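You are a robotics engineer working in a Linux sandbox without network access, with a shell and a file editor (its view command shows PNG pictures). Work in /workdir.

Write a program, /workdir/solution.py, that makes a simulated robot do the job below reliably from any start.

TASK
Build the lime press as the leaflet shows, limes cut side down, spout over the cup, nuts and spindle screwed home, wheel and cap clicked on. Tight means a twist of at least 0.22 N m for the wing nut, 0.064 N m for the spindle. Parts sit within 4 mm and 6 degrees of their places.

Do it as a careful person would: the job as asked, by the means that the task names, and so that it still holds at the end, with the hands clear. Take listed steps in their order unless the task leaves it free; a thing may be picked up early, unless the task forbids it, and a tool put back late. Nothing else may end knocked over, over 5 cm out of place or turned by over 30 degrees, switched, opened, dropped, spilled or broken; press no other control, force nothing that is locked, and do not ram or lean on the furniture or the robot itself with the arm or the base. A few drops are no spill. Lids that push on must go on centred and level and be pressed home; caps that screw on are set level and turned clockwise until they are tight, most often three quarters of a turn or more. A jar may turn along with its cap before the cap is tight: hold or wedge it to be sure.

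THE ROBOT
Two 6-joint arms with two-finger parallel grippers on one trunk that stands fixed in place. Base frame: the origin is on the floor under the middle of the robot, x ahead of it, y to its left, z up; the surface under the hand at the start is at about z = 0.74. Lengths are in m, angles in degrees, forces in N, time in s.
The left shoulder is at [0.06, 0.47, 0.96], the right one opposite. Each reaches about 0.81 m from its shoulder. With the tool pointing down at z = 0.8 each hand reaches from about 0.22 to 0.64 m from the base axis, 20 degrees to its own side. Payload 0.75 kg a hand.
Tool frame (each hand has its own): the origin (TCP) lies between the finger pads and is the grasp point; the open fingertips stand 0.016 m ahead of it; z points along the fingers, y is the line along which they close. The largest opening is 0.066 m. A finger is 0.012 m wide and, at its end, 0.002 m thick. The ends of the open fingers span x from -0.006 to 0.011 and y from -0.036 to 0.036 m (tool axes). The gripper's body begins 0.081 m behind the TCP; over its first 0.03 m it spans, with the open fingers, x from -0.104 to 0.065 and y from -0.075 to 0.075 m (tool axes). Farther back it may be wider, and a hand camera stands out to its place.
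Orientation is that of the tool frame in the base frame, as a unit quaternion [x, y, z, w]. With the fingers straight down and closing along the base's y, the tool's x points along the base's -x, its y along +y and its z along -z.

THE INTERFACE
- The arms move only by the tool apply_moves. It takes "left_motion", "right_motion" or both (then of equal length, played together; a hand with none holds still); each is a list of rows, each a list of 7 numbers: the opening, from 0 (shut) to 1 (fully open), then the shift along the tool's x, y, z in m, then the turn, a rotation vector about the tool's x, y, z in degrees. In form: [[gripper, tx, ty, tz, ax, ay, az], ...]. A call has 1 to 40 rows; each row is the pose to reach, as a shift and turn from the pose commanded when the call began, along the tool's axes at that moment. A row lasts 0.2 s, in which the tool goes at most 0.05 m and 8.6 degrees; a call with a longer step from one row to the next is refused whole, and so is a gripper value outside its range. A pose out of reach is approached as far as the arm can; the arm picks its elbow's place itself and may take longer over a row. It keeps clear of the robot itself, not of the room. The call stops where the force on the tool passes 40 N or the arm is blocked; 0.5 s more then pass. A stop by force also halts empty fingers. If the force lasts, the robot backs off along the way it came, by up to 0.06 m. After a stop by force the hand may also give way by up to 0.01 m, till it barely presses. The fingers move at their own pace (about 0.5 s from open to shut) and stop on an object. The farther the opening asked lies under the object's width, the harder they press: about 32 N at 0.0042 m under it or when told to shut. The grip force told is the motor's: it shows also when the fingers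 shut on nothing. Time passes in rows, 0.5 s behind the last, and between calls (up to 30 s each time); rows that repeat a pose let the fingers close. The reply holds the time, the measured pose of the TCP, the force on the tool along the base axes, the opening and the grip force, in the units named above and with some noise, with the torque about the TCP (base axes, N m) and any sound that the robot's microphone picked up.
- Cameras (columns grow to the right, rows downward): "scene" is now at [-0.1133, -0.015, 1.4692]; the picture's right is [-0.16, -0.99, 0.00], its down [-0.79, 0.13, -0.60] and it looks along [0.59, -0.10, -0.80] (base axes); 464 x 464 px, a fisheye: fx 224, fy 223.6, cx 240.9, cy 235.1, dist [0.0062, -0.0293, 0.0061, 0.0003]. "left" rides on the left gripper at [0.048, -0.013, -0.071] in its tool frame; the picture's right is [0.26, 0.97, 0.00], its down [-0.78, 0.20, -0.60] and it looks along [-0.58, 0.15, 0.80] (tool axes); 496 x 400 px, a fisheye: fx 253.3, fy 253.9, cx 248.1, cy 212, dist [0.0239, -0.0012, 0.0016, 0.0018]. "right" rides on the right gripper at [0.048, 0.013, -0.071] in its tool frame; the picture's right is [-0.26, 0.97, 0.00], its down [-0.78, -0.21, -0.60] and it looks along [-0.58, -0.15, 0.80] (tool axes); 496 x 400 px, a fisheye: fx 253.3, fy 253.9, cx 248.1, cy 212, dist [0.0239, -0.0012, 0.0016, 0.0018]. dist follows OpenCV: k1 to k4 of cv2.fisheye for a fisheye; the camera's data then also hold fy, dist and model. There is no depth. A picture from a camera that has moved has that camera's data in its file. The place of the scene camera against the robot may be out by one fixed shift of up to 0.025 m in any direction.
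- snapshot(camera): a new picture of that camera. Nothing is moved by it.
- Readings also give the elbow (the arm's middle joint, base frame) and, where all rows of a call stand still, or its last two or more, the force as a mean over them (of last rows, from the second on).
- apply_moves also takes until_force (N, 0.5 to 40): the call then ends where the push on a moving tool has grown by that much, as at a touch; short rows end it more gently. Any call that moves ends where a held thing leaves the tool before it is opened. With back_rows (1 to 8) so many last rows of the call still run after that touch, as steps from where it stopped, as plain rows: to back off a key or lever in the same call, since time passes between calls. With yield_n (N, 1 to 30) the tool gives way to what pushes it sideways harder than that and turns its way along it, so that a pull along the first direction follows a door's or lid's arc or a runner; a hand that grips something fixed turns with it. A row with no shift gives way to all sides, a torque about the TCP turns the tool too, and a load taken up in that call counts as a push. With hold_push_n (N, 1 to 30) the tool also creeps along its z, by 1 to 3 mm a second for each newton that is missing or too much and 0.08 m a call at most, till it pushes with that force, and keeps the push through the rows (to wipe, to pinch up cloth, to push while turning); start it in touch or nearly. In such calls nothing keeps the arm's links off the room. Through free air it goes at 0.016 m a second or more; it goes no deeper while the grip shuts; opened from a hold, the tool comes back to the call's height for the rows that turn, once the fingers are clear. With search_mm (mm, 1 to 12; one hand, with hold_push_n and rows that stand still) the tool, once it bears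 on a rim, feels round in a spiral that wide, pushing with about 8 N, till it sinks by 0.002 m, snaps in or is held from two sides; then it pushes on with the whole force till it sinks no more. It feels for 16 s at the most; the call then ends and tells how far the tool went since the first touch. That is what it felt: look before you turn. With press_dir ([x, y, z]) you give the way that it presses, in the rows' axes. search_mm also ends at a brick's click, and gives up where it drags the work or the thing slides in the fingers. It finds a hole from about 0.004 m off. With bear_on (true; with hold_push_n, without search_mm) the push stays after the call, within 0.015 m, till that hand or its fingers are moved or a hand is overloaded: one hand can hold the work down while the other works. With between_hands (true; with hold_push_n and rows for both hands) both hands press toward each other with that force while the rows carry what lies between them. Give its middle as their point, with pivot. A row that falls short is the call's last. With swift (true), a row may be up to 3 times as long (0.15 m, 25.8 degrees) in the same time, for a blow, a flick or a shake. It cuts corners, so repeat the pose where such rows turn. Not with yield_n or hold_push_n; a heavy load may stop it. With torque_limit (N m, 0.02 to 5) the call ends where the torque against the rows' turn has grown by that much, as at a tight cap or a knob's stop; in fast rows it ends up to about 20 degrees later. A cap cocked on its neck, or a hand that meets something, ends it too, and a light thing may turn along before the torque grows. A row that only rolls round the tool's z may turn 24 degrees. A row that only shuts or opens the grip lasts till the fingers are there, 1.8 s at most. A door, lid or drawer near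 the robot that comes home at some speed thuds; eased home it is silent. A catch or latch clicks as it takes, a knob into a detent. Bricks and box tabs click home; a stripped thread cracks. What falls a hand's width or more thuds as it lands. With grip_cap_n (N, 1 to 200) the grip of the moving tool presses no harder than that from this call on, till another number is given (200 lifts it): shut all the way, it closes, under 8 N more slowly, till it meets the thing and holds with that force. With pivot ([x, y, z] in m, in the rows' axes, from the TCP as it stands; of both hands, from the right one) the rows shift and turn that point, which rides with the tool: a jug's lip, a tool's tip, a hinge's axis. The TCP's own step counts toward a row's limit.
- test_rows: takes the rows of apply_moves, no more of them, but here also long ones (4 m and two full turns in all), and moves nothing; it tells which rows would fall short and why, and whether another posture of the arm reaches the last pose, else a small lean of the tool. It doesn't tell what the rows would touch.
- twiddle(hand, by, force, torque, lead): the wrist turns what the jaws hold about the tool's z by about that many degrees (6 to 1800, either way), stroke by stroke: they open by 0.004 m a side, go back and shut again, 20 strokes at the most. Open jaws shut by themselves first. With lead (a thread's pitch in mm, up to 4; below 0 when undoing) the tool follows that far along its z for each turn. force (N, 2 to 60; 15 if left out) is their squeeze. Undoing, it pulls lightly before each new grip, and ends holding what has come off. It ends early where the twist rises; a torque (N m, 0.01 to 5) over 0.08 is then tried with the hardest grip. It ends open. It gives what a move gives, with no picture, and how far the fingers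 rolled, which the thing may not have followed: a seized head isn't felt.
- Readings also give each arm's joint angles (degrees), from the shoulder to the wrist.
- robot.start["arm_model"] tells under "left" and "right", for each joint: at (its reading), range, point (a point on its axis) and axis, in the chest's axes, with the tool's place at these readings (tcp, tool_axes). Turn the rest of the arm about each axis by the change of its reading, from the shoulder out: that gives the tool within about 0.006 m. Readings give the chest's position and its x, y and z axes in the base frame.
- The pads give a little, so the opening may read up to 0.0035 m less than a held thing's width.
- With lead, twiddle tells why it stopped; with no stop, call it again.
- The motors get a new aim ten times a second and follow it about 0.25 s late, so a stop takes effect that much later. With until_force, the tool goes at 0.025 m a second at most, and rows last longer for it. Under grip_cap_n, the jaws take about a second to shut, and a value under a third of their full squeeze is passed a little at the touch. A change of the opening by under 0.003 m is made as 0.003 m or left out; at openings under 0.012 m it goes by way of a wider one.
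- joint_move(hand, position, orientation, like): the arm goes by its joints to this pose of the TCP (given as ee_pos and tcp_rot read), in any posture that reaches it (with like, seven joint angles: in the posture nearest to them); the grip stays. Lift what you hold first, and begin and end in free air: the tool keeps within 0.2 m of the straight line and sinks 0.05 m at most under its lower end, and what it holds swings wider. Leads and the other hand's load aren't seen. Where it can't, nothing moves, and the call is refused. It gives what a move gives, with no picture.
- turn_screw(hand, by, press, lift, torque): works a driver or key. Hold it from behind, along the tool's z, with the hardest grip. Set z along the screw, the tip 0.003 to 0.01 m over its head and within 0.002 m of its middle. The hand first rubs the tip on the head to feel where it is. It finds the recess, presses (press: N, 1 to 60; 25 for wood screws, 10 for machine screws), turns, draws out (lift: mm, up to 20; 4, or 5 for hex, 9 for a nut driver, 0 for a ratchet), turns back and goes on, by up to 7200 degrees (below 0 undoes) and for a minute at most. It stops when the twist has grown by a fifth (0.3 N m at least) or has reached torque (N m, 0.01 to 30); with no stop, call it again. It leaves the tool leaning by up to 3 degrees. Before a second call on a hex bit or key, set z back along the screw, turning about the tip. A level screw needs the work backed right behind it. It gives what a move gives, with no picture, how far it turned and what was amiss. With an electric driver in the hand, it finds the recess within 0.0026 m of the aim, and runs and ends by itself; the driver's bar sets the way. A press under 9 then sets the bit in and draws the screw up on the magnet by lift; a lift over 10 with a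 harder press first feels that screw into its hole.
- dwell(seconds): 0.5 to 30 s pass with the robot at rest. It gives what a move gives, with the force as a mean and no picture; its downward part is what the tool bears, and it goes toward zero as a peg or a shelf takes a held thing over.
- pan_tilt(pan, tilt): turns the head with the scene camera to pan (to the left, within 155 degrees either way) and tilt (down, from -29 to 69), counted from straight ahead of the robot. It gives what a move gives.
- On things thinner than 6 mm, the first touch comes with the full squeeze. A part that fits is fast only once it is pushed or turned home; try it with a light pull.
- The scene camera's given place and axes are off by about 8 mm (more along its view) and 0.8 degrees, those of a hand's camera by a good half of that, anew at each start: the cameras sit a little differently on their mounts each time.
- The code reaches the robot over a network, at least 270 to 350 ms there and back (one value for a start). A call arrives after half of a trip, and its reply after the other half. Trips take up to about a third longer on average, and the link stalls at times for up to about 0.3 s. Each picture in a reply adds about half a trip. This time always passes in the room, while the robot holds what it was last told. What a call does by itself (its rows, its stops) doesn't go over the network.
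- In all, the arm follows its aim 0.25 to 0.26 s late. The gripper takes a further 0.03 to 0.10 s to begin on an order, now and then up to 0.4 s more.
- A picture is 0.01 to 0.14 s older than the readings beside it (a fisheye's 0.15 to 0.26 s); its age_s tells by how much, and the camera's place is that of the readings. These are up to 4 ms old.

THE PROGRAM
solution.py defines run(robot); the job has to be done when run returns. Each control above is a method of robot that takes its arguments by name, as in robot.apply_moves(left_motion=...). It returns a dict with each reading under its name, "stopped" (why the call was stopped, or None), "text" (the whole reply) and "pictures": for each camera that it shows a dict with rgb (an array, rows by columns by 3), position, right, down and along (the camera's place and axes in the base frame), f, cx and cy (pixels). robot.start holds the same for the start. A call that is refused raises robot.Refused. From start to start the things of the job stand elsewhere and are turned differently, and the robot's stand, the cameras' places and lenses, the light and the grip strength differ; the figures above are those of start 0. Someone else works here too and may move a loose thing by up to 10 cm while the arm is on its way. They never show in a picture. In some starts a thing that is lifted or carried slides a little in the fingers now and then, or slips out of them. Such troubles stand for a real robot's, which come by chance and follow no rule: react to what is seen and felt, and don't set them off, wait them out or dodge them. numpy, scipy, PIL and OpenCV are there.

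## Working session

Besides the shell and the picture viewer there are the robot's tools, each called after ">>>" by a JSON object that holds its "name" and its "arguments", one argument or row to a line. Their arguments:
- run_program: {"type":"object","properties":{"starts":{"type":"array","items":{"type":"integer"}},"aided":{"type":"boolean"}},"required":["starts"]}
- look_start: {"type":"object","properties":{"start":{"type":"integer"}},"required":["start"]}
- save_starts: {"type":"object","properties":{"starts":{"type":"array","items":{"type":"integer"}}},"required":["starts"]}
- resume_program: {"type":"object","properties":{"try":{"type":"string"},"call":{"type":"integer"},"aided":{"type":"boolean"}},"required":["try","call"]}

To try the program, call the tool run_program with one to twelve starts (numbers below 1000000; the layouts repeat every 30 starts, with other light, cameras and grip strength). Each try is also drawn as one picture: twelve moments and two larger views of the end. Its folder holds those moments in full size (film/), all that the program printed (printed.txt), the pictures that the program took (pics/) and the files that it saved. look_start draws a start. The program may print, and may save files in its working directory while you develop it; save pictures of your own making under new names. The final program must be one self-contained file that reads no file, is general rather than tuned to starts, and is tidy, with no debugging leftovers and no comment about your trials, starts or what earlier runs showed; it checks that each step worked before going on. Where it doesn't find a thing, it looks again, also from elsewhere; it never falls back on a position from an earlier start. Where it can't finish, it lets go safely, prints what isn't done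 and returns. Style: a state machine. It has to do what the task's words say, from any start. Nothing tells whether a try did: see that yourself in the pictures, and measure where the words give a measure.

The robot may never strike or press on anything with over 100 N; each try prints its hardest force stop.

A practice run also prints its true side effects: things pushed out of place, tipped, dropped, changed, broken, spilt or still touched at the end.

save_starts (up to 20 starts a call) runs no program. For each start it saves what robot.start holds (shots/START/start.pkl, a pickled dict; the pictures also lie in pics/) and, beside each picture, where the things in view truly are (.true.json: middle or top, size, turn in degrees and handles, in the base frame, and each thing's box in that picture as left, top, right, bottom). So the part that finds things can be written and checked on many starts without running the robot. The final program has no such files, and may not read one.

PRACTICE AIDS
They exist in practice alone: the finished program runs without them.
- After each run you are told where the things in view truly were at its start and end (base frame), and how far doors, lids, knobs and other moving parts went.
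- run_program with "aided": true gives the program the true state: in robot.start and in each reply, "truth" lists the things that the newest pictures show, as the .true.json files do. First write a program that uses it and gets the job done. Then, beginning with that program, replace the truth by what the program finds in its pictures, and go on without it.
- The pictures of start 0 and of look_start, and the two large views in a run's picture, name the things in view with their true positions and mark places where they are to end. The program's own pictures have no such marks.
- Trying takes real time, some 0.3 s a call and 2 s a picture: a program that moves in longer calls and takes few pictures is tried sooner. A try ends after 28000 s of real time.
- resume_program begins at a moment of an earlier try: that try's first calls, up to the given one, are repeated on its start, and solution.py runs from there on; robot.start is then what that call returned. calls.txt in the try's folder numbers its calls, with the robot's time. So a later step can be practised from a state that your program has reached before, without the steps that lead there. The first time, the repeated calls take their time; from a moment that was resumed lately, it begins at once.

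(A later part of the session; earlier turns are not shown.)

View /workdir/tmp/a.png

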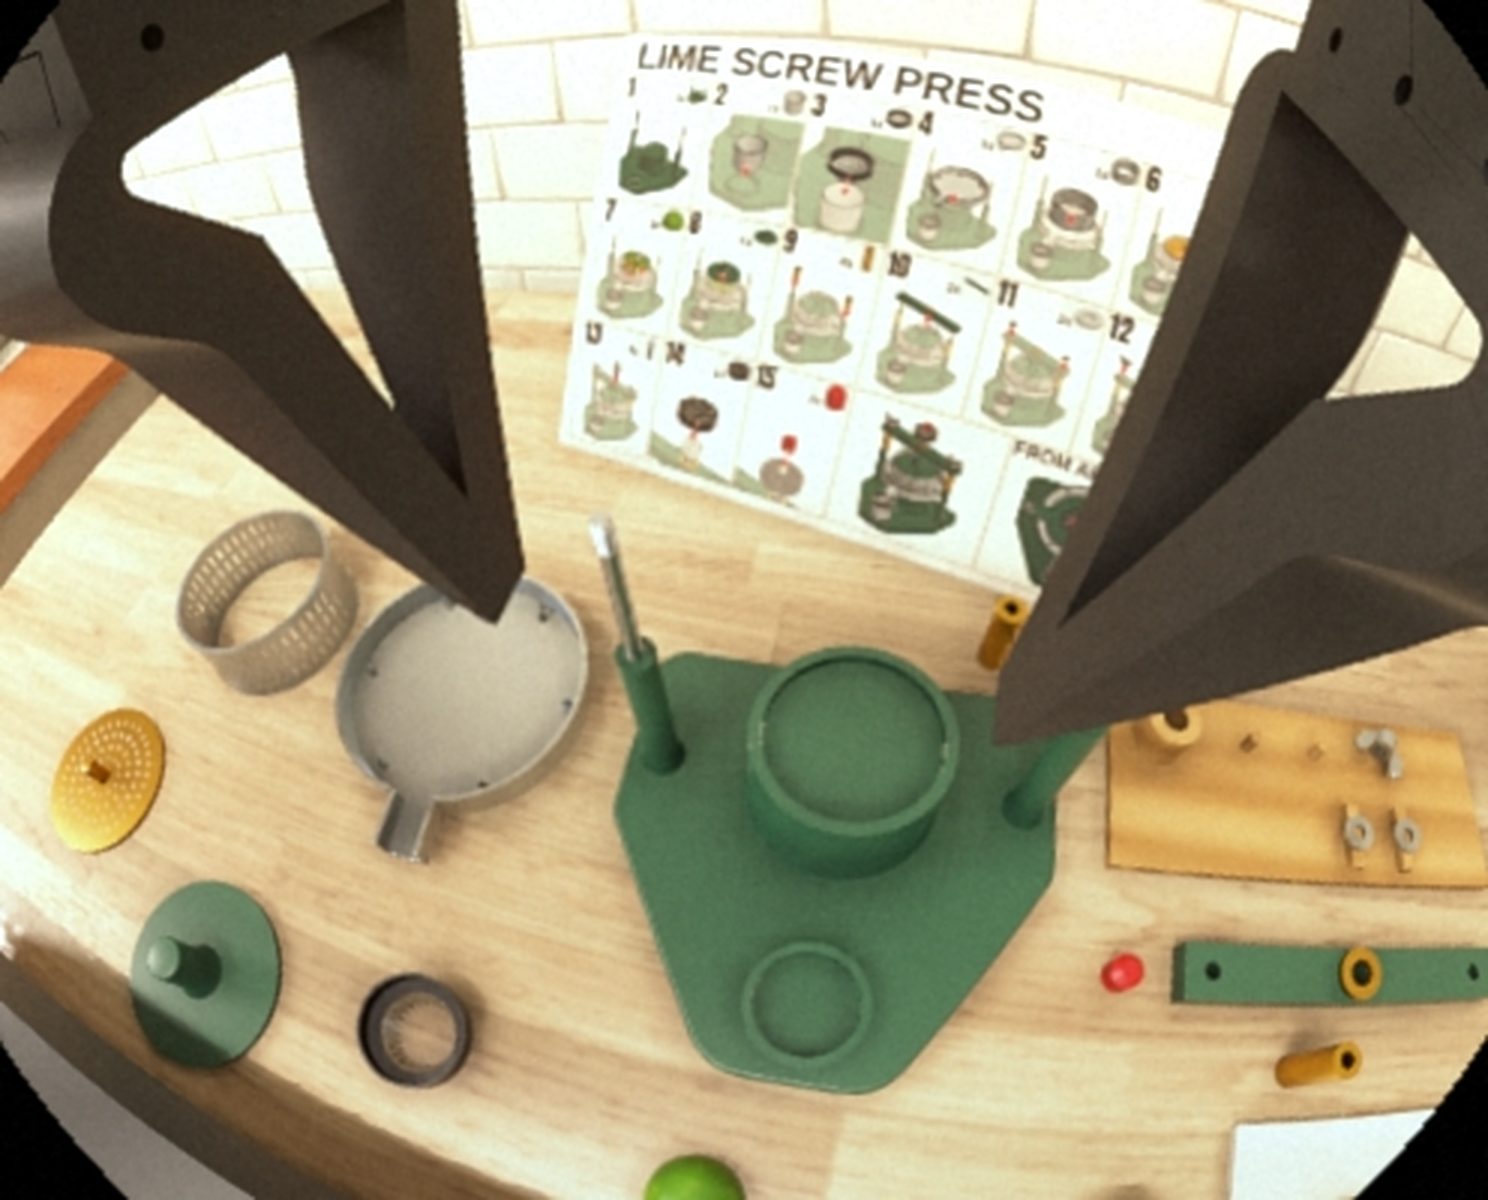

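View /workdir/tmp/b.png

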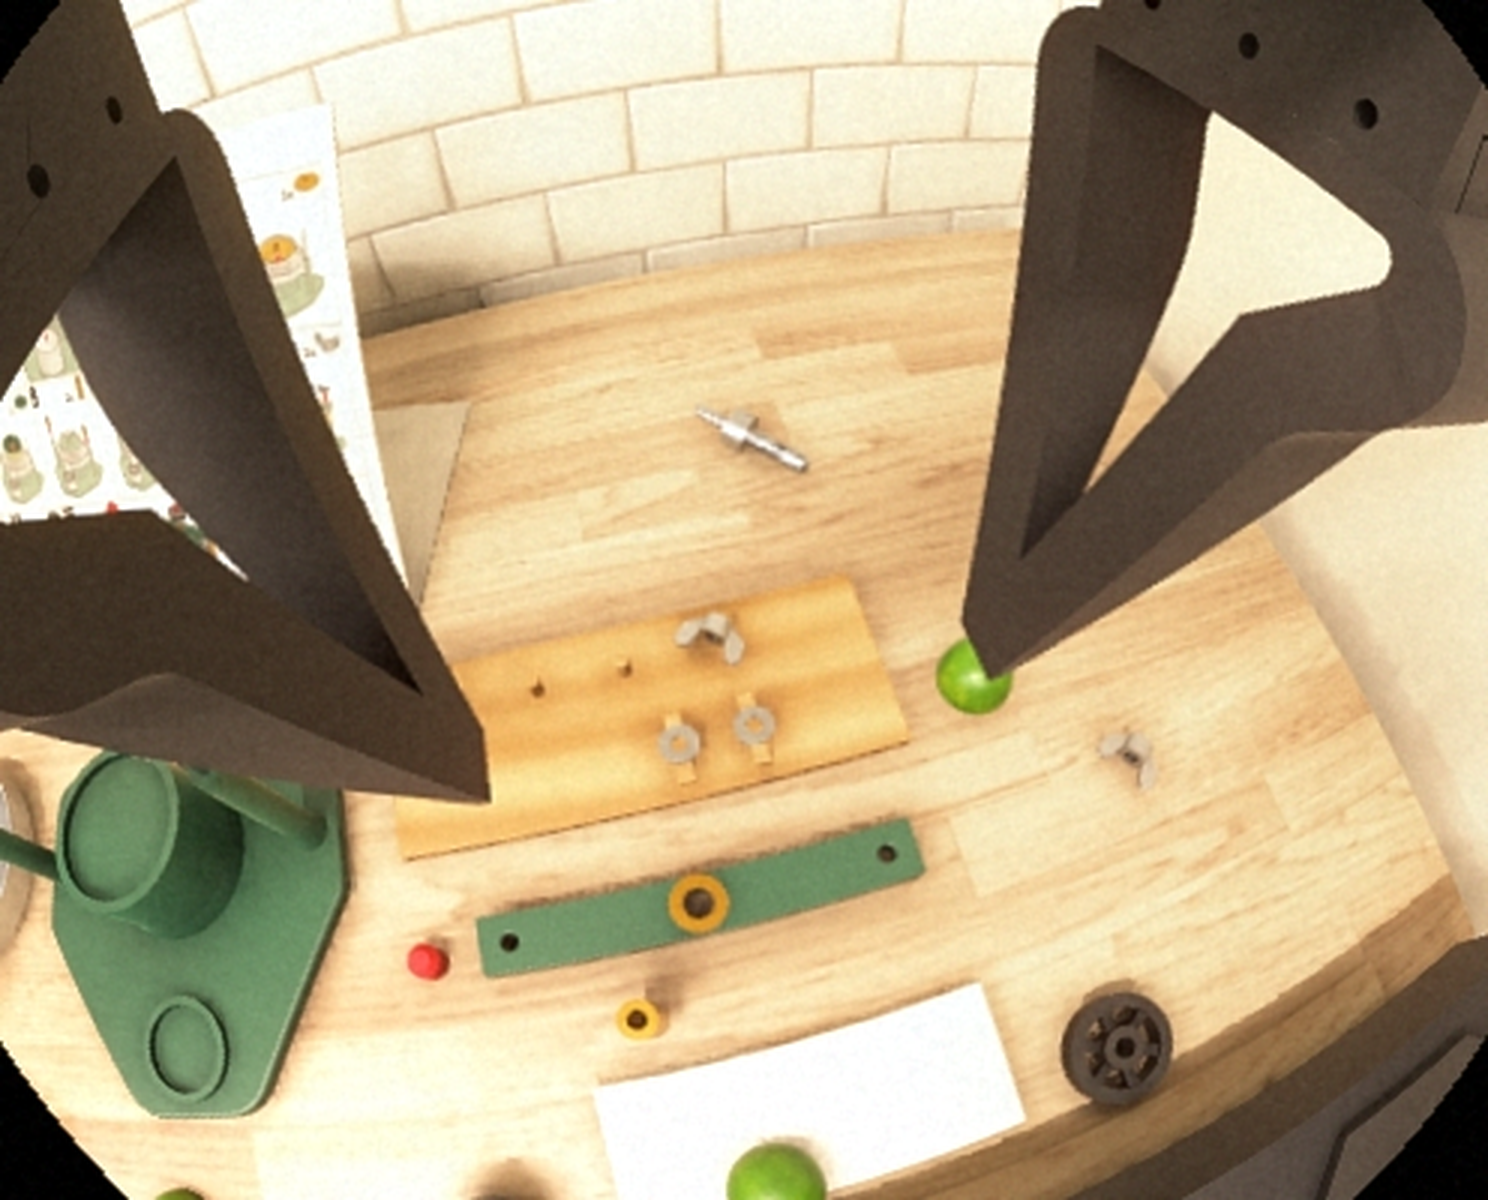

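View /workdir/tmp/c.png

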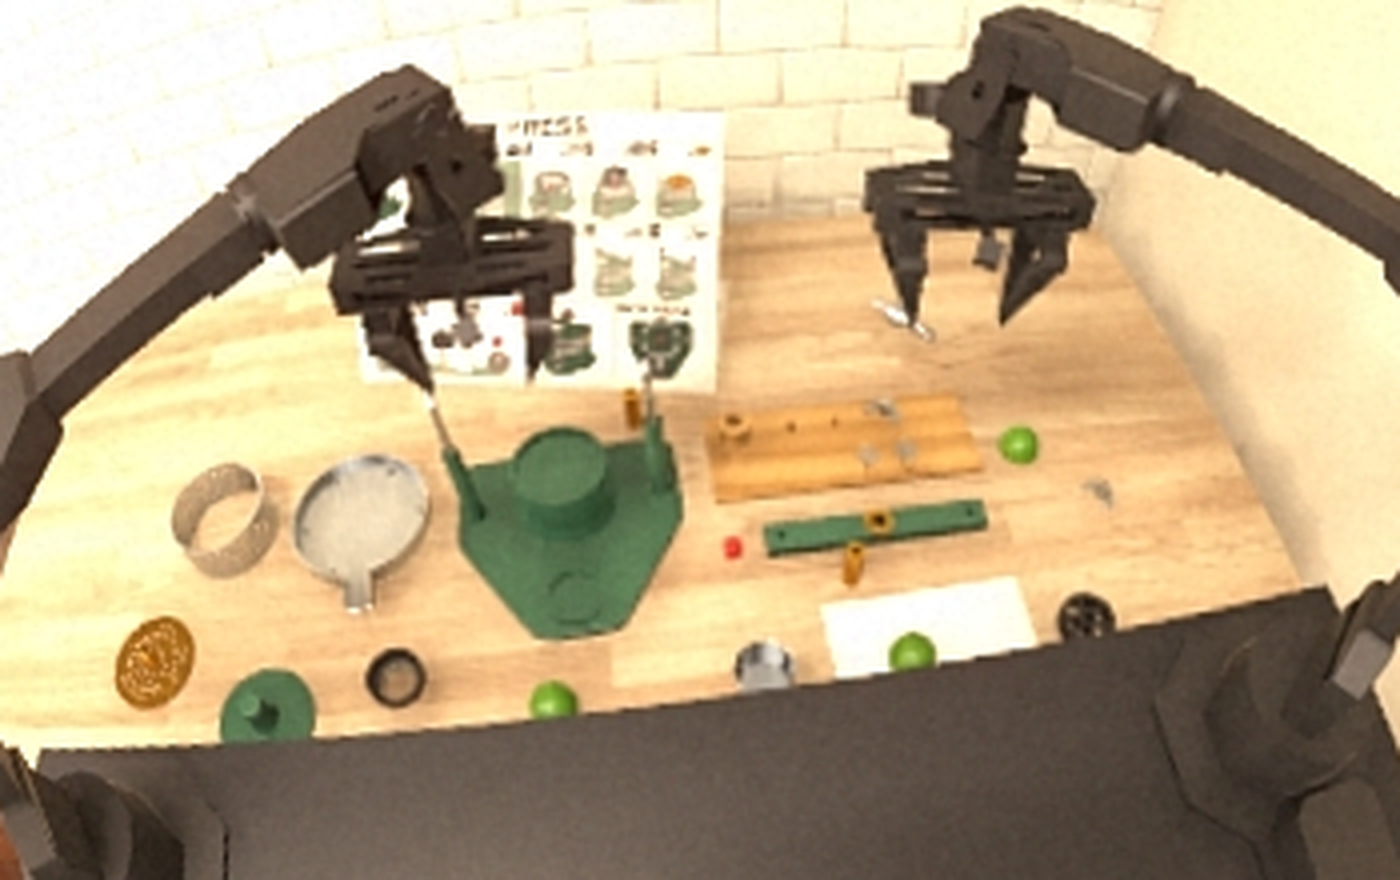

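```bash
cd /workdir; python3 - <<'E'
from PIL import Image, ImageDraw
for k in range(5):
    W=Image.new('RGB',(2*930,3*600))
    for j in range(6):
        s=k*6+j
        im=Image.open(f'shots/{s}/pics/000_scene.png').crop((60,130,370+0,330)).resize((930,600),Image.LANCZOS)
        ImageDraw.Draw(im).text((5,5),str(s),fill=(255,0,0),font_size=30)
        W.paste(im,((j%2)*930,(j//2)*600))
    W.save(f'tmp/m{k}.png')
E
python3 - <<'E'
import json,collections
for s in range(30):
    seen={}
    for c in ['scene','left','right']:
        d=json.load(open(f'/workdir/shots/{s}/pics/000_{c}.true.json'))
        for t in d['things']:
            seen[(t['name'],tuple(t['centre']))]=t
    if s<30:
        print(s, '; '.join(f"{t['name'][:14]} {t['centre'][0]:.2f},{t['centre'][1]:.2f},{t['centre'][2]:.3f} y{t['yaw']:.0f} t{t['tilt']}" for t in seen.values()))
E
```

```text
0 screw press ba 0.40,0.08,0.837 y-88 t0; juice cup 0.22,-0.08,0.760 y32 t0; pip strainer 0.26,0.25,0.751 y-103 t0; juice pan 0.43,0.30,0.754 y-85 t0; slotted press  0.46,0.47,0.765 y86 t0; brass sieve 0.31,0.54,0.752 y-69 t0; lime half 0.23,0.11,0.753 y24 t0; lime half 0.22,-0.21,0.761 y65 t0; lime half 0.45,-0.39,0.753 y23 t0; press plate 0.24,0.39,0.759 y-97 t0; crossbar 0.36,-0.21,0.750 y-90 t0; brass sleeve 0.54,0.01,0.765 y100 t0; washer 0.45,-0.22,0.757 y-90 t0; brass sleeve 0.32,-0.17,0.765 y30 t0; washer 0.45,-0.26,0.757 y-90 t0; wing nut 0.37,-0.46,0.748 y-150 t90
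1 screw press ba 0.44,-0.01,0.837 y-94 t0; juice cup 0.25,-0.04,0.760 y-22 t0; pip strainer 0.27,0.08,0.751 y-160 t0; juice pan 0.48,0.22,0.754 y-91 t0; slotted press  0.63,0.40,0.765 y-65 t0; brass sieve 0.39,0.46,0.752 y61 t0; lime half 0.29,-0.53,0.753 y-19 t0; lime half 0.24,-0.33,0.757 y13 t12; lime half 0.40,-0.50,0.753 y62 t0; press plate 0.29,0.25,0.759 y-120 t0; crossbar 0.38,-0.29,0.750 y-83 t0; brass sleeve 0.58,-0.03,0.765 y145 t0; washer 0.50,-0.32,0.757 y-90 t0; brass sleeve 0.58,-0.24,0.773 y-76 t0; washer 0.50,-0.36,0.757 y-90 t0; wing nut 0.44,-0.33,0.748 y-83 t90
2 screw press ba 0.52,0.08,0.837 y-86 t0; juice cup 0.31,0.01,0.760 y-81 t0; pip strainer 0.34,0.21,0.751 y26 t0; juice pan 0.56,0.30,0.754 y-91 t0; slotted press  0.68,0.47,0.765 y-68 t0; brass sieve 0.43,0.51,0.752 y55 t0; lime half 0.37,-0.39,0.753 y163 t0; lime half 0.39,-0.18,0.761 y-140 t0; lime half 0.29,-0.32,0.753 y-98 t0; press plate 0.38,0.35,0.759 y-82 t0; crossbar 0.48,-0.33,0.750 y91 t0; brass sleeve 0.46,-0.10,0.765 y-164 t0; washer 0.55,-0.22,0.757 y-90 t0; brass sleeve 0.61,-0.24,0.773 y-54 t0; washer 0.55,-0.26,0.757 y-90 t0; wing nut 0.34,-0.07,0.748 y80 t90
3 screw press ba 0.43,0.09,0.837 y-90 t0; juice cup 0.27,0.03,0.760 y-37 t0; pip strainer 0.27,0.15,0.751 y-86 t0; juice pan 0.47,0.31,0.754 y-92 t0; slotted press  0.60,0.50,0.765 y-15 t0; brass sieve 0.36,0.53,0.752 y136 t0; lime half 0.29,-0.09,0.757 y-33 t11; lime half 0.34,-0.40,0.753 y75 t0; lime half 0.33,-0.26,0.761 y95 t0; press plate 0.31,0.33,0.759 y-89 t0; crossbar 0.41,-0.20,0.750 y-82 t0; brass sleeve 0.57,0.02,0.765 y-79 t0; washer 0.50,-0.22,0.757 y-90 t0; brass sleeve 0.66,-0.34,0.765 y119 t0; washer 0.50,-0.26,0.757 y-90 t0; wing nut 0.68,-0.13,0.748 y112 t90
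4 screw press ba 0.48,-0.07,0.837 y2 t0; juice cup 0.39,-0.24,0.760 y-125 t0; pip strainer 0.36,0.10,0.751 y96 t0; juice pan 0.53,0.16,0.754 y-98 t0; slotted press  0.56,0.35,0.765 y-176 t0; brass sieve 0.39,0.39,0.752 y-139 t0; lime half 0.36,-0.57,0.753 y-97 t0; lime half 0.53,-0.57,0.753 y-114 t0; press plate 0.36,0.20,0.759 y-90 t0; crossbar 0.48,-0.32,0.750 y-88 t0; brass sleeve 0.43,-0.37,0.765 y11 t0; washer 0.55,-0.37,0.757 y-90 t0; brass sleeve 0.64,-0.15,0.765 y-173 t0; washer 0.55,-0.41,0.757 y-90 t0; wing nut 0.45,-0.47,0.748 y179 t90; wing nut 0.30,-0.21,0.748 y142 t90
5 screw press ba 0.47,-0.01,0.837 y-95 t0; juice cup 0.28,-0.08,0.760 y-150 t0; pip strainer 0.27,0.12,0.751 y91 t0; juice pan 0.47,0.20,0.754 y-91 t0; slotted press  0.48,0.41,0.765 y57 t0; brass sieve 0.31,0.41,0.752 y53 t0; lime half 0.26,0.00,0.753 y49 t0; lime half 0.24,-0.44,0.753 y110 t0; lime half 0.29,-0.27,0.761 y-83 t0; press plate 0.31,0.25,0.759 y-90 t0; crossbar 0.44,-0.28,0.750 y-90 t0; brass sleeve 0.62,-0.48,0.765 y77 t0; washer 0.50,-0.32,0.757 y-91 t0; brass sleeve 0.32,-0.19,0.765 y22 t0; washer 0.50,-0.36,0.757 y-91 t0; wing nut 0.57,-0.35,0.756 y-91 t90
6 screw press ba 0.43,-0.01,0.837 y-90 t0; juice cup 0.34,-0.20,0.760 y-6 t0; pip strainer 0.27,0.10,0.751 y129 t0; juice pan 0.47,0.21,0.754 y-97 t0; slotted press  0.67,0.38,0.765 y55 t0; brass sieve 0.38,0.43,0.752 y-61 t0; lime half 0.60,-0.06,0.753 y77 t0; lime half 0.36,-0.26,0.758 y-4 t14; lime half 0.34,-0.39,0.759 y14 t16; press plate 0.29,0.22,0.759 y-13 t0; crossbar 0.42,-0.33,0.750 y87 t0; brass sleeve 0.59,0.06,0.765 y83 t0; washer 0.50,-0.32,0.757 y-90 t0; brass sleeve 0.37,-0.53,0.765 y54 t0; washer 0.50,-0.36,0.757 y-90 t0; wing nut 0.62,-0.39,0.748 y64 t90
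7 screw press ba 0.42,-0.01,0.837 y-86 t0; juice cup 0.29,-0.20,0.760 y-75 t0; pip strainer 0.24,0.12,0.751 y65 t0; juice pan 0.51,0.22,0.754 y-80 t0; slotted press  0.71,0.41,0.765 y-149 t0; brass sieve 0.44,0.45,0.752 y45 t0; lime half 0.26,-0.30,0.761 y-21 t0; lime half 0.24,-0.11,0.753 y172 t0; lime half 0.28,-0.40,0.761 y-103 t0; press plate 0.31,0.26,0.759 y1 t0; crossbar 0.39,-0.30,0.750 y-91 t0; brass sleeve 0.43,-0.17,0.748 y-87 t90; washer 0.48,-0.32,0.757 y-93 t0; brass sleeve 0.62,-0.19,0.765 y10 t0; washer 0.48,-0.36,0.757 y-93 t0; wing nut 0.38,-0.49,0.748 y171 t90
8 screw press ba 0.53,0.09,0.837 y-90 t0; juice cup 0.37,0.01,0.760 y115 t0; pip strainer 0.38,0.23,0.751 y-94 t0; juice pan 0.58,0.36,0.754 y-77 t0; slotted press  0.69,0.55,0.765 y-34 t0; brass sieve 0.46,0.55,0.752 y175 t0; lime half 0.38,-0.18,0.759 y29 t16; lime half 0.45,-0.30,0.759 y-18 t16; lime half 0.36,-0.35,0.761 y-134 t0; press plate 0.39,0.33,0.759 y-81 t0; crossbar 0.51,-0.43,0.750 y180 t0; brass sleeve 0.75,-0.37,0.765 y-130 t0; washer 0.60,-0.22,0.757 y-90 t0; brass sleeve 0.46,-0.07,0.765 y-157 t0; washer 0.60,-0.26,0.757 y-90 t0; wing nut 0.37,0.16,0.748 y114 t90
9 screw press ba 0.43,0.04,0.837 y-90 t0; juice cup 0.30,-0.13,0.760 y175 t0; pip strainer 0.27,0.11,0.751 y107 t0; juice pan 0.54,0.30,0.754 y94 t0; slotted press  0.52,0.51,0.765 y157 t0; brass sieve 0.32,0.46,0.752 y-64 t0; lime half 0.33,-0.27,0.761 y155 t0; lime half 0.33,-0.40,0.760 y4 t21; lime half 0.27,-0.01,0.753 y126 t0; press plate 0.31,0.29,0.759 y-168 t0; crossbar 0.42,-0.21,0.750 y-91 t0; brass sleeve 0.61,-0.12,0.765 y-63 t0; washer 0.50,-0.27,0.757 y-90 t0; brass sleeve 0.52,-0.44,0.765 y-127 t0; washer 0.50,-0.31,0.757 y-90 t0; wing nut 0.37,-0.18,0.748 y-176 t90
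10 screw press ba 0.44,0.15,0.837 y-95 t0; juice cup 0.26,0.21,0.760 y66 t0; pip strainer 0.24,0.31,0.751 y-83 t0; juice pan 0.54,0.39,0.754 y-90 t0; slotted press  0.53,0.55,0.765 y-3 t0; brass sieve 0.31,0.57,0.752 y-20 t0; lime half 0.34,-0.07,0.758 y-42 t13; lime half 0.23,-0.27,0.753 y-54 t0; lime half 0.55,-0.34,0.753 y-147 t0; press plate 0.36,0.41,0.759 y-103 t0; crossbar 0.41,-0.12,0.750 y-90 t0; brass sleeve 0.32,-0.22,0.773 y-34 t0; washer 0.51,-0.16,0.757 y-89 t0; brass sleeve 0.45,-0.12,0.765 y77 t0; washer 0.51,-0.20,0.757 y-89 t0; wing nut 0.59,-0.00,0.756 y75 t90
11 screw press ba 0.41,0.00,0.837 y-91 t0; juice cup 0.33,-0.18,0.760 y66 t0; pip strainer 0.25,0.12,0.751 y172 t0; juice pan 0.50,0.21,0.754 y-95 t0; slotted press  0.54,0.50,0.765 y-106 t0; brass sieve 0.39,0.50,0.752 y-176 t0; lime half 0.26,0.04,0.753 y-175 t0; lime half 0.25,-0.10,0.753 y91 t0; lime half 0.36,-0.49,0.753 y77 t0; press plate 0.31,0.30,0.759 y53 t0; crossbar 0.43,-0.24,0.750 y-91 t0; brass sleeve 0.73,-0.23,0.765 y94 t0; washer 0.50,-0.32,0.757 y-90 t0; brass sleeve 0.43,-0.48,0.765 y-13 t0; washer 0.50,-0.36,0.757 y-90 t0; wing nut 0.38,-0.41,0.748 y-165 t90
12 screw press ba 0.38,-0.01,0.837 y-178 t0; juice cup 0.28,-0.18,0.760 y-26 t0; pip strainer 0.30,0.15,0.751 y-90 t0; juice pan 0.48,0.23,0.754 y-91 t0; slotted press  0.65,0.41,0.765 y5 t0; brass sieve 0.48,0.46,0.752 y-10 t0; lime half 0.35,-0.29,0.761 y52 t0; lime half 0.26,-0.49,0.753 y147 t0; lime half 0.31,-0.37,0.761 y-7 t0; press plate 0.29,0.25,0.759 y-96 t0; crossbar 0.42,-0.31,0.750 y-90 t0; brass sleeve 0.46,-0.51,0.765 y-70 t0; washer 0.50,-0.32,0.757 y-90 t0; brass sleeve 0.51,-0.22,0.773 y-80 t0; washer 0.50,-0.36,0.757 y-90 t0; wing nut 0.60,-0.32,0.748 y-177 t90
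13 screw press ba 0.43,0.04,0.837 y-90 t0; juice cup 0.35,-0.13,0.760 y-79 t0; pip strainer 0.27,0.08,0.751 y-106 t0; juice pan 0.50,0.26,0.754 y-97 t0; slotted press  0.59,0.46,0.765 y-40 t0; brass sieve 0.37,0.56,0.752 y-156 t0; lime half 0.61,-0.05,0.753 y86 t0; lime half 0.23,-0.35,0.753 y175 t0; lime half 0.36,-0.28,0.757 y178 t12; press plate 0.28,0.31,0.759 y-53 t0; crossbar 0.41,-0.23,0.750 y-90 t0; brass sleeve 0.29,-0.06,0.765 y-130 t0; washer 0.50,-0.27,0.757 y-90 t0; brass sleeve 0.63,-0.30,0.765 y114 t0; washer 0.50,-0.31,0.757 y-90 t0; wing nut 0.36,-0.43,0.748 y-20 t90
14 screw press ba 0.51,0.06,0.837 y-88 t0; juice cup 0.33,0.02,0.760 y89 t0; pip strainer 0.33,0.19,0.751 y67 t0; juice pan 0.52,0.27,0.754 y-89 t0; slotted press  0.56,0.46,0.765 y-118 t0; brass sieve 0.37,0.49,0.752 y157 t0; lime half 0.37,-0.14,0.753 y69 t0; lime half 0.29,-0.05,0.753 y-71 t0; lime half 0.28,-0.31,0.753 y-12 t0; press plate 0.34,0.31,0.759 y-92 t0; crossbar 0.46,-0.23,0.750 y-90 t0; brass sleeve 0.40,-0.49,0.765 y-115 t0; washer 0.56,-0.28,0.757 y-92 t0; brass sleeve 0.73,-0.27,0.765 y156 t0; washer 0.56,-0.32,0.757 y-92 t0; wing nut 0.30,-0.21,0.747 y-59 t118
15 screw press ba 0.52,0.08,0.837 y-5 t0; juice cup 0.32,-0.07,0.760 y108 t0; pip strainer 0.33,0.16,0.751 y-138 t0; juice pan 0.53,0.30,0.754 y-84 t0; slotted press  0.53,0.61,0.765 y-171 t0; brass sieve 0.39,0.54,0.752 y-1 t0; lime half 0.30,-0.16,0.757 y72 t12; lime half 0.35,-0.24,0.761 y-90 t0; lime half 0.35,-0.30,0.761 y-90 t0; press plate 0.34,0.31,0.759 y113 t0; crossbar 0.47,-0.19,0.750 y-81 t0; brass sleeve 0.68,-0.28,0.765 y-3 t0; washer 0.55,-0.22,0.757 y-90 t0; brass sleeve 0.42,-0.41,0.765 y115 t0; washer 0.55,-0.26,0.757 y-90 t0; wing nut 0.56,-0.16,0.756 y-82 t90
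16 screw press ba 0.43,0.09,0.837 y-90 t0; juice cup 0.26,0.09,0.760 y-178 t0; pip strainer 0.27,0.18,0.751 y-9 t0; juice pan 0.47,0.30,0.754 y-94 t0; slotted press  0.52,0.57,0.765 y-22 t0; brass sieve 0.30,0.59,0.752 y-32 t0; lime half 0.33,-0.09,0.761 y-157 t0; lime half 0.30,-0.20,0.761 y-92 t0; lime half 0.33,-0.28,0.758 y-179 t15; press plate 0.31,0.34,0.759 y-87 t0; crossbar 0.40,-0.19,0.750 y-90 t0; brass sleeve 0.62,-0.03,0.765 y-5 t0; washer 0.50,-0.22,0.757 y-90 t0; brass sleeve 0.27,-0.32,0.765 y-26 t0; washer 0.50,-0.26,0.757 y-90 t0; wing nut 0.34,-0.41,0.748 y62 t90
17 screw press ba 0.47,0.08,0.837 y-92 t0; juice cup 0.25,0.04,0.760 y87 t0; pip strainer 0.27,0.26,0.751 y175 t0; juice pan 0.48,0.34,0.754 y-93 t0; slotted press  0.58,0.54,0.765 y85 t0; brass sieve 0.36,0.54,0.752 y161 t0; lime half 0.29,-0.17,0.761 y156 t0; lime half 0.23,-0.26,0.753 y49 t0; lime half 0.24,-0.39,0.753 y-98 t0; press plate 0.31,0.38,0.759 y-96 t0; crossbar 0.40,-0.17,0.750 y-87 t0; brass sleeve 0.53,-0.31,0.773 y112 t0; washer 0.50,-0.22,0.757 y-90 t0; brass sleeve 0.62,-0.22,0.765 y131 t0; washer 0.50,-0.26,0.757 y-90 t0; wing nut 0.29,-0.08,0.748 y-56 t90
18 screw press ba 0.43,-0.01,0.837 y-90 t0; juice cup 0.27,0.03,0.760 y145 t0; pip strainer 0.30,0.15,0.751 y-84 t0; juice pan 0.49,0.21,0.754 y-90 t0; slotted press  0.59,0.40,0.765 y-59 t0; brass sieve 0.36,0.46,0.752 y172 t0; lime half 0.32,-0.43,0.761 y163 t0; lime half 0.31,-0.26,0.761 y-17 t0; lime half 0.25,-0.17,0.753 y-125 t0; press plate 0.29,0.26,0.759 y-2 t0; crossbar 0.41,-0.27,0.750 y-83 t0; brass sleeve 0.28,-0.09,0.765 y71 t0; washer 0.50,-0.33,0.757 y-89 t0; brass sleeve 0.32,-0.20,0.765 y168 t0; washer 0.50,-0.37,0.757 y-89 t0; wing nut 0.59,-0.32,0.748 y10 t90
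19 screw press ba 0.43,0.14,0.837 y-87 t0; juice cup 0.23,0.05,0.760 y2 t0; pip strainer 0.25,0.17,0.751 y120 t0; juice pan 0.44,0.37,0.754 y-80 t0; slotted press  0.67,0.56,0.765 y141 t0; brass sieve 0.30,0.58,0.752 y-95 t0; lime half 0.23,-0.17,0.761 y-15 t0; lime half 0.24,-0.03,0.753 y139 t0; lime half 0.29,-0.21,0.757 y84 t11; press plate 0.25,0.38,0.759 y-86 t0; crossbar 0.36,-0.12,0.750 y-90 t0; brass sleeve 0.64,-0.04,0.765 y-14 t0; washer 0.45,-0.17,0.757 y-90 t0; brass sleeve 0.41,-0.08,0.765 y-52 t0; washer 0.45,-0.21,0.757 y-90 t0; wing nut 0.20,-0.22,0.756 y46 t90
20 screw press ba 0.53,-0.01,0.837 y-90 t0; juice cup 0.44,-0.17,0.760 y95 t0; pip strainer 0.36,0.14,0.751 y129 t0; juice pan 0.60,0.25,0.754 y-105 t0; slotted press  0.73,0.43,0.765 y4 t0; brass sieve 0.44,0.45,0.752 y-43 t0; lime half 0.42,-0.26,0.761 y-73 t0; lime half 0.41,-0.33,0.761 y-88 t0; lime half 0.41,-0.39,0.761 y-88 t0; press plate 0.41,0.25,0.759 y-90 t0; crossbar 0.52,-0.27,0.750 y-89 t0; brass sleeve 0.61,-0.29,0.773 y29 t0; washer 0.59,-0.37,0.757 y-87 t0; brass sleeve 0.49,-0.42,0.765 y94 t0; washer 0.59,-0.41,0.757 y-87 t0; wing nut 0.75,-0.32,0.748 y-44 t90
21 screw press ba 0.46,0.04,0.837 y-86 t0; juice cup 0.39,-0.14,0.760 y-130 t0; pip strainer 0.34,0.48,0.751 y67 t0; juice pan 0.55,0.28,0.754 y-89 t0; slotted press  0.62,0.50,0.765 y-48 t0; brass sieve 0.47,0.49,0.752 y-179 t0; lime half 0.38,-0.24,0.761 y-93 t0; lime half 0.38,-0.31,0.761 y-93 t0; lime half 0.37,-0.42,0.758 y-21 t13; press plate 0.35,0.26,0.759 y116 t0; crossbar 0.46,-0.22,0.750 y-89 t0; brass sleeve 0.53,-0.47,0.765 y29 t0; washer 0.55,-0.28,0.757 y-93 t0; brass sleeve 0.29,-0.24,0.765 y-47 t0; washer 0.55,-0.32,0.757 y-93 t0; wing nut 0.48,-0.41,0.748 y83 t90
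22 screw press ba 0.50,0.00,0.837 y-92 t0; juice cup 0.33,-0.19,0.760 y-79 t0; pip strainer 0.34,-0.04,0.751 y42 t0; juice pan 0.55,0.24,0.754 y-87 t0; slotted press  0.63,0.42,0.765 y-132 t0; brass sieve 0.37,0.47,0.752 y146 t0; lime half 0.42,-0.54,0.753 y-73 t0; lime half 0.35,-0.31,0.761 y167 t0; lime half 0.56,-0.52,0.753 y16 t0; press plate 0.38,0.25,0.759 y-101 t0; crossbar 0.47,-0.27,0.750 y-90 t0; brass sleeve 0.49,-0.51,0.765 y170 t0; washer 0.55,-0.32,0.757 y-90 t0; brass sleeve 0.66,-0.29,0.765 y176 t0; washer 0.55,-0.36,0.757 y-90 t0; wing nut 0.38,-0.42,0.756 y72 t90
23 screw press ba 0.45,-0.02,0.837 y-89 t0; juice cup 0.28,-0.02,0.760 y-121 t0; pip strainer 0.29,0.07,0.751 y107 t0; juice pan 0.50,0.22,0.754 y-77 t0; slotted press  0.52,0.44,0.765 y-85 t0; brass sieve 0.35,0.40,0.752 y164 t0; lime half 0.28,-0.50,0.753 y57 t0; lime half 0.27,-0.10,0.753 y-123 t0; lime half 0.24,-0.38,0.753 y65 t0; press plate 0.32,0.24,0.759 y-83 t0; crossbar 0.37,-0.28,0.750 y-92 t0; brass sleeve 0.59,-0.34,0.773 y-120 t0; washer 0.50,-0.32,0.757 y-90 t0; brass sleeve 0.50,-0.40,0.773 y-134 t0; washer 0.50,-0.36,0.757 y-90 t0; wing nut 0.56,-0.48,0.748 y171 t90
24 screw press ba 0.45,-0.02,0.837 y-97 t0; juice cup 0.29,-0.20,0.760 y163 t0; pip strainer 0.27,-0.04,0.751 y-23 t0; juice pan 0.49,0.21,0.754 y-91 t0; slotted press  0.49,0.45,0.765 y156 t0; brass sieve 0.32,0.38,0.752 y-106 t0; lime half 0.40,-0.44,0.753 y10 t0; lime half 0.25,-0.35,0.760 y-176 t19; lime half 0.66,-0.40,0.753 y-116 t0; press plate 0.26,0.20,0.759 y114 t0; crossbar 0.40,-0.28,0.750 y-81 t0; brass sleeve 0.28,-0.49,0.748 y-7 t90; washer 0.50,-0.32,0.757 y-90 t0; brass sleeve 0.50,-0.18,0.773 y-174 t0; washer 0.50,-0.36,0.757 y-90 t0; wing nut 0.54,-0.35,0.756 y-77 t90
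25 screw press ba 0.44,0.01,0.837 y0 t0; juice cup 0.27,-0.11,0.760 y-57 t0; pip strainer 0.26,0.12,0.751 y-83 t0; juice pan 0.50,0.25,0.754 y-86 t0; slotted press  0.68,0.40,0.765 y-4 t0; brass sieve 0.42,0.48,0.752 y73 t0; lime half 0.30,-0.26,0.761 y-88 t0; lime half 0.28,-0.32,0.761 y78 t0; lime half 0.31,-0.51,0.753 y-45 t0; press plate 0.31,0.27,0.759 y-62 t0; crossbar 0.39,-0.26,0.750 y-89 t0; brass sleeve 0.34,-0.14,0.765 y-117 t0; washer 0.48,-0.29,0.757 y-90 t0; brass sleeve 0.51,-0.47,0.765 y76 t0; washer 0.48,-0.33,0.757 y-90 t0; wing nut 0.42,-0.52,0.748 y3 t90
26 screw press ba 0.53,-0.01,0.837 y-90 t0; juice cup 0.36,-0.16,0.760 y145 t0; pip strainer 0.37,-0.02,0.751 y-109 t0; juice pan 0.63,0.20,0.754 y-86 t0; slotted press  0.67,0.42,0.765 y-93 t0; brass sieve 0.51,0.38,0.752 y107 t0; lime half 0.45,-0.28,0.759 y10 t16; lime half 0.44,-0.17,0.753 y132 t0; lime half 0.33,-0.36,0.753 y-119 t0; press plate 0.42,0.23,0.759 y20 t0; crossbar 0.51,-0.28,0.750 y-90 t0; brass sleeve 0.42,-0.49,0.765 y-112 t0; washer 0.61,-0.31,0.757 y-88 t0; brass sleeve 0.54,-0.49,0.765 y30 t0; washer 0.61,-0.35,0.757 y-88 t0; wing nut 0.49,-0.50,0.748 y-56 t90
27 screw press ba 0.42,0.10,0.837 y-94 t0; juice cup 0.33,-0.09,0.760 y-116 t0; pip strainer 0.26,0.06,0.751 y99 t0; juice pan 0.49,0.32,0.754 y-90 t0; slotted press  0.69,0.45,0.765 y-54 t0; brass sieve 0.49,0.56,0.752 y74 t0; lime half 0.36,-0.18,0.758 y-180 t13; lime half 0.41,-0.36,0.753 y-30 t0; lime half 0.27,-0.26,0.761 y-42 t0; press plate 0.31,0.32,0.759 y-76 t0; crossbar 0.42,-0.20,0.750 y-88 t0; brass sleeve 0.51,-0.37,0.765 y167 t0; washer 0.50,-0.20,0.757 y-98 t0; brass sleeve 0.57,-0.37,0.765 y118 t0; washer 0.49,-0.24,0.757 y-98 t0; wing nut 0.27,-0.01,0.748 y-25 t90
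28 screw press ba 0.41,0.01,0.837 y-94 t0; juice cup 0.35,-0.17,0.760 y161 t0; pip strainer 0.24,-0.01,0.751 y-170 t0; juice pan 0.49,0.24,0.754 y1 t0; slotted press  0.55,0.43,0.765 y65 t0; brass sieve 0.38,0.43,0.752 y2 t0; lime half 0.30,-0.52,0.753 y-149 t0; lime half 0.30,-0.38,0.761 y-100 t0; lime half 0.35,-0.45,0.757 y-98 t13; press plate 0.29,0.21,0.759 y164 t0; crossbar 0.43,-0.28,0.750 y-84 t0; brass sleeve 0.24,-0.26,0.765 y161 t0; washer 0.50,-0.32,0.757 y-90 t0; brass sleeve 0.26,-0.17,0.765 y73 t0; washer 0.50,-0.36,0.757 y-90 t0; wing nut 0.75,-0.35,0.748 y125 t90
29 screw press ba 0.45,0.10,0.837 y-90 t0; juice cup 0.27,0.06,0.760 y-59 t0; pip strainer 0.27,0.21,0.751 y-49 t0; juice pan 0.49,0.36,0.754 y-10 t0; slotted press  0.61,0.60,0.765 y-4 t0; brass sieve 0.34,0.59,0.752 y-89 t0; lime half 0.55,-0.40,0.753 y-140 t0; lime half 0.22,-0.28,0.753 y72 t0; lime half 0.26,-0.41,0.753 y-167 t0; press plate 0.30,0.34,0.759 y-58 t0; crossbar 0.43,-0.24,0.750 y89 t0; brass sleeve 0.62,-0.18,0.765 y44 t0; washer 0.50,-0.22,0.757 y-90 t0; brass sleeve 0.61,-0.22,0.748 y-88 t90; washer 0.50,-0.26,0.757 y-90 t0; wing nut 0.30,-0.21,0.756 y52 t90
```

View /workdir/tmp/m0.png

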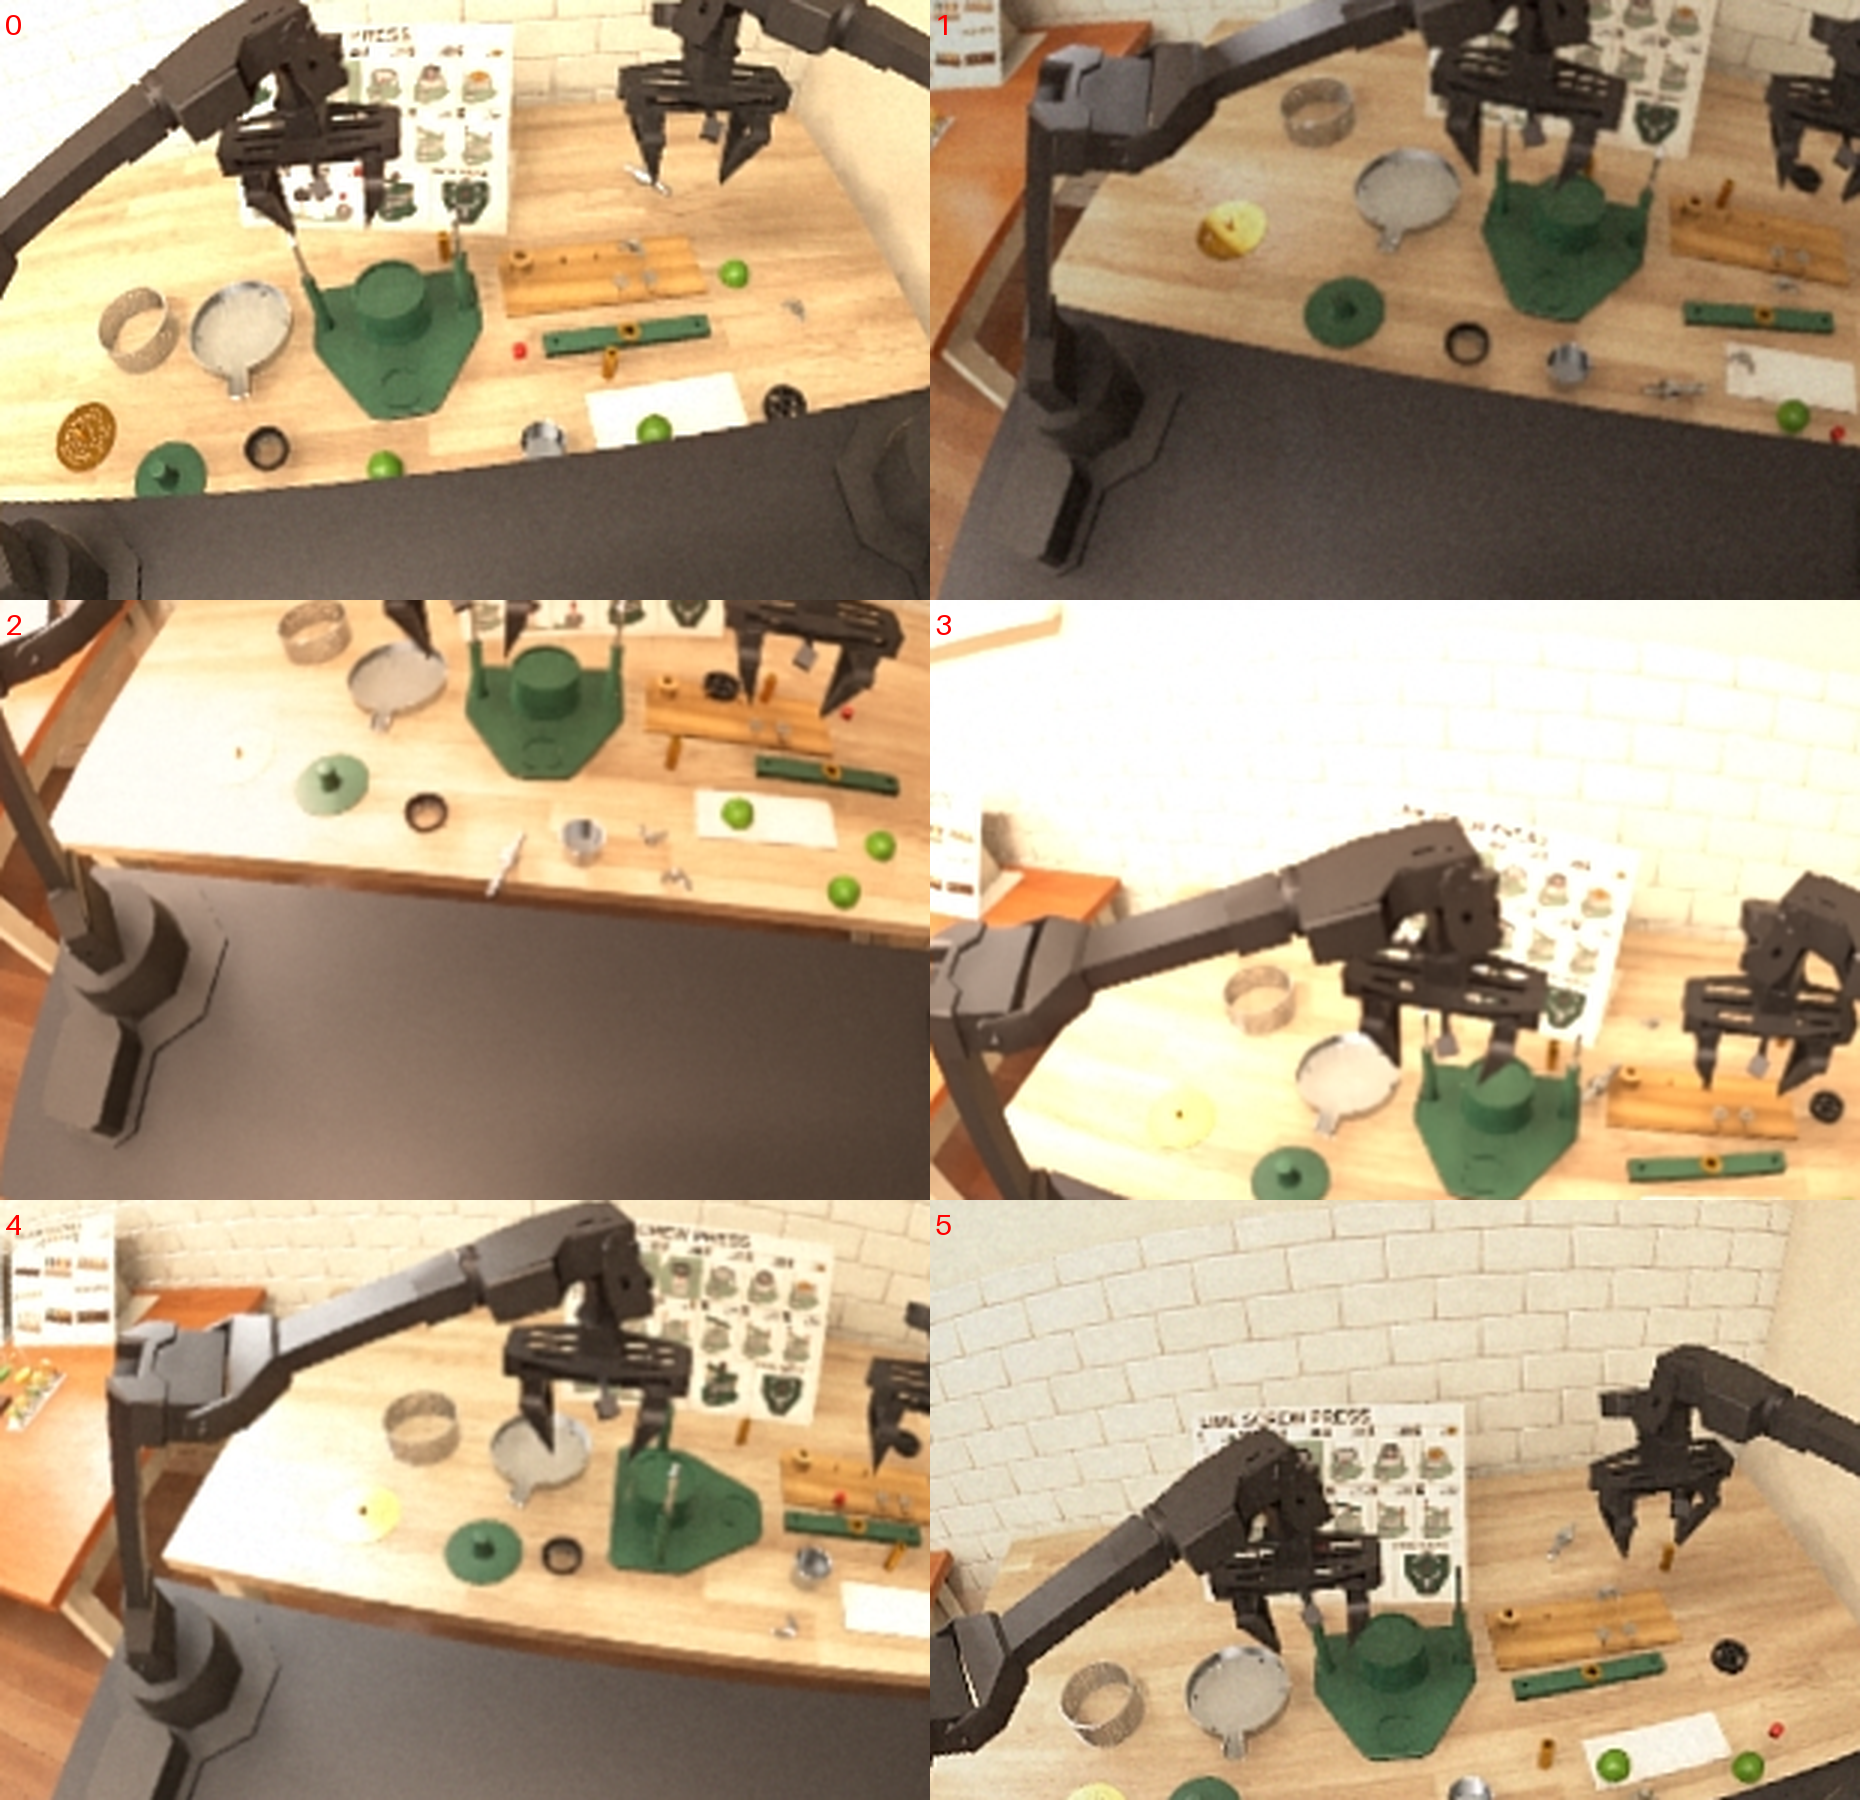

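```bash
cd /workdir; cat > cam.py <<'E'
import numpy as np, cv2
def proj(c,P):
    P=np.atleast_2d(P)-np.asarray(c['position'])
    x=P@np.asarray(c['right']);y=P@np.asarray(c['down']);z=P@np.asarray(c['along'])
    r=np.hypot(x,y)+1e-12;th=np.arctan2(r,z);k=c['dist'];t2=th*th
    d=th*(1+t2*(k[0]+t2*(k[1]+t2*(k[2]+t2*k[3]))))
    return np.stack([c['cx']+c['f']*d*x/r,c['cy']+c['fy']*d*y/r],-1)
def topview(c,rgb,x0,x1,y0,y1,res,z=0.745):
    xs=np.arange(x1,x0,-res);ys=np.arange(y1,y0,-res)
    X,Y=np.meshgrid(xs,ys,indexing='ij')
    uv=proj(c,np.stack([X.ravel(),Y.ravel(),np.full(X.size,z)],-1)).reshape(X.shape+(2,)).astype(np.float32)
    return cv2.remap(rgb,uv[...,0],uv[...,1],cv2.INTER_CUBIC)
E
python3 - <<'E'
import pickle,numpy as np,cv2
from cam import *
for k in range(3):
    ims=[]
    for j in range(10):
        s=k*10+j
        d=pickle.load(open(f'shots/{s}/start.pkl','rb'))
        c=d['pictures']['scene']
        im=topview(c,c['rgb'],0.15,0.82,-0.7,0.75,0.0016).copy()
        cv2.putText(im,str(s),(5,30),0,1,(255,0,0),2)
        ims.append(im)
    W=np.vstack([np.hstack(ims[i:i+2]) for i in range(0,10,2)])
    cv2.imwrite(f'tmp/m{k}.png',W[...,::-1]);print(W.shape)
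E
```

```text
(2095, 1814, 3)
(2095, 1814, 3)
(2095, 1814, 3)
```

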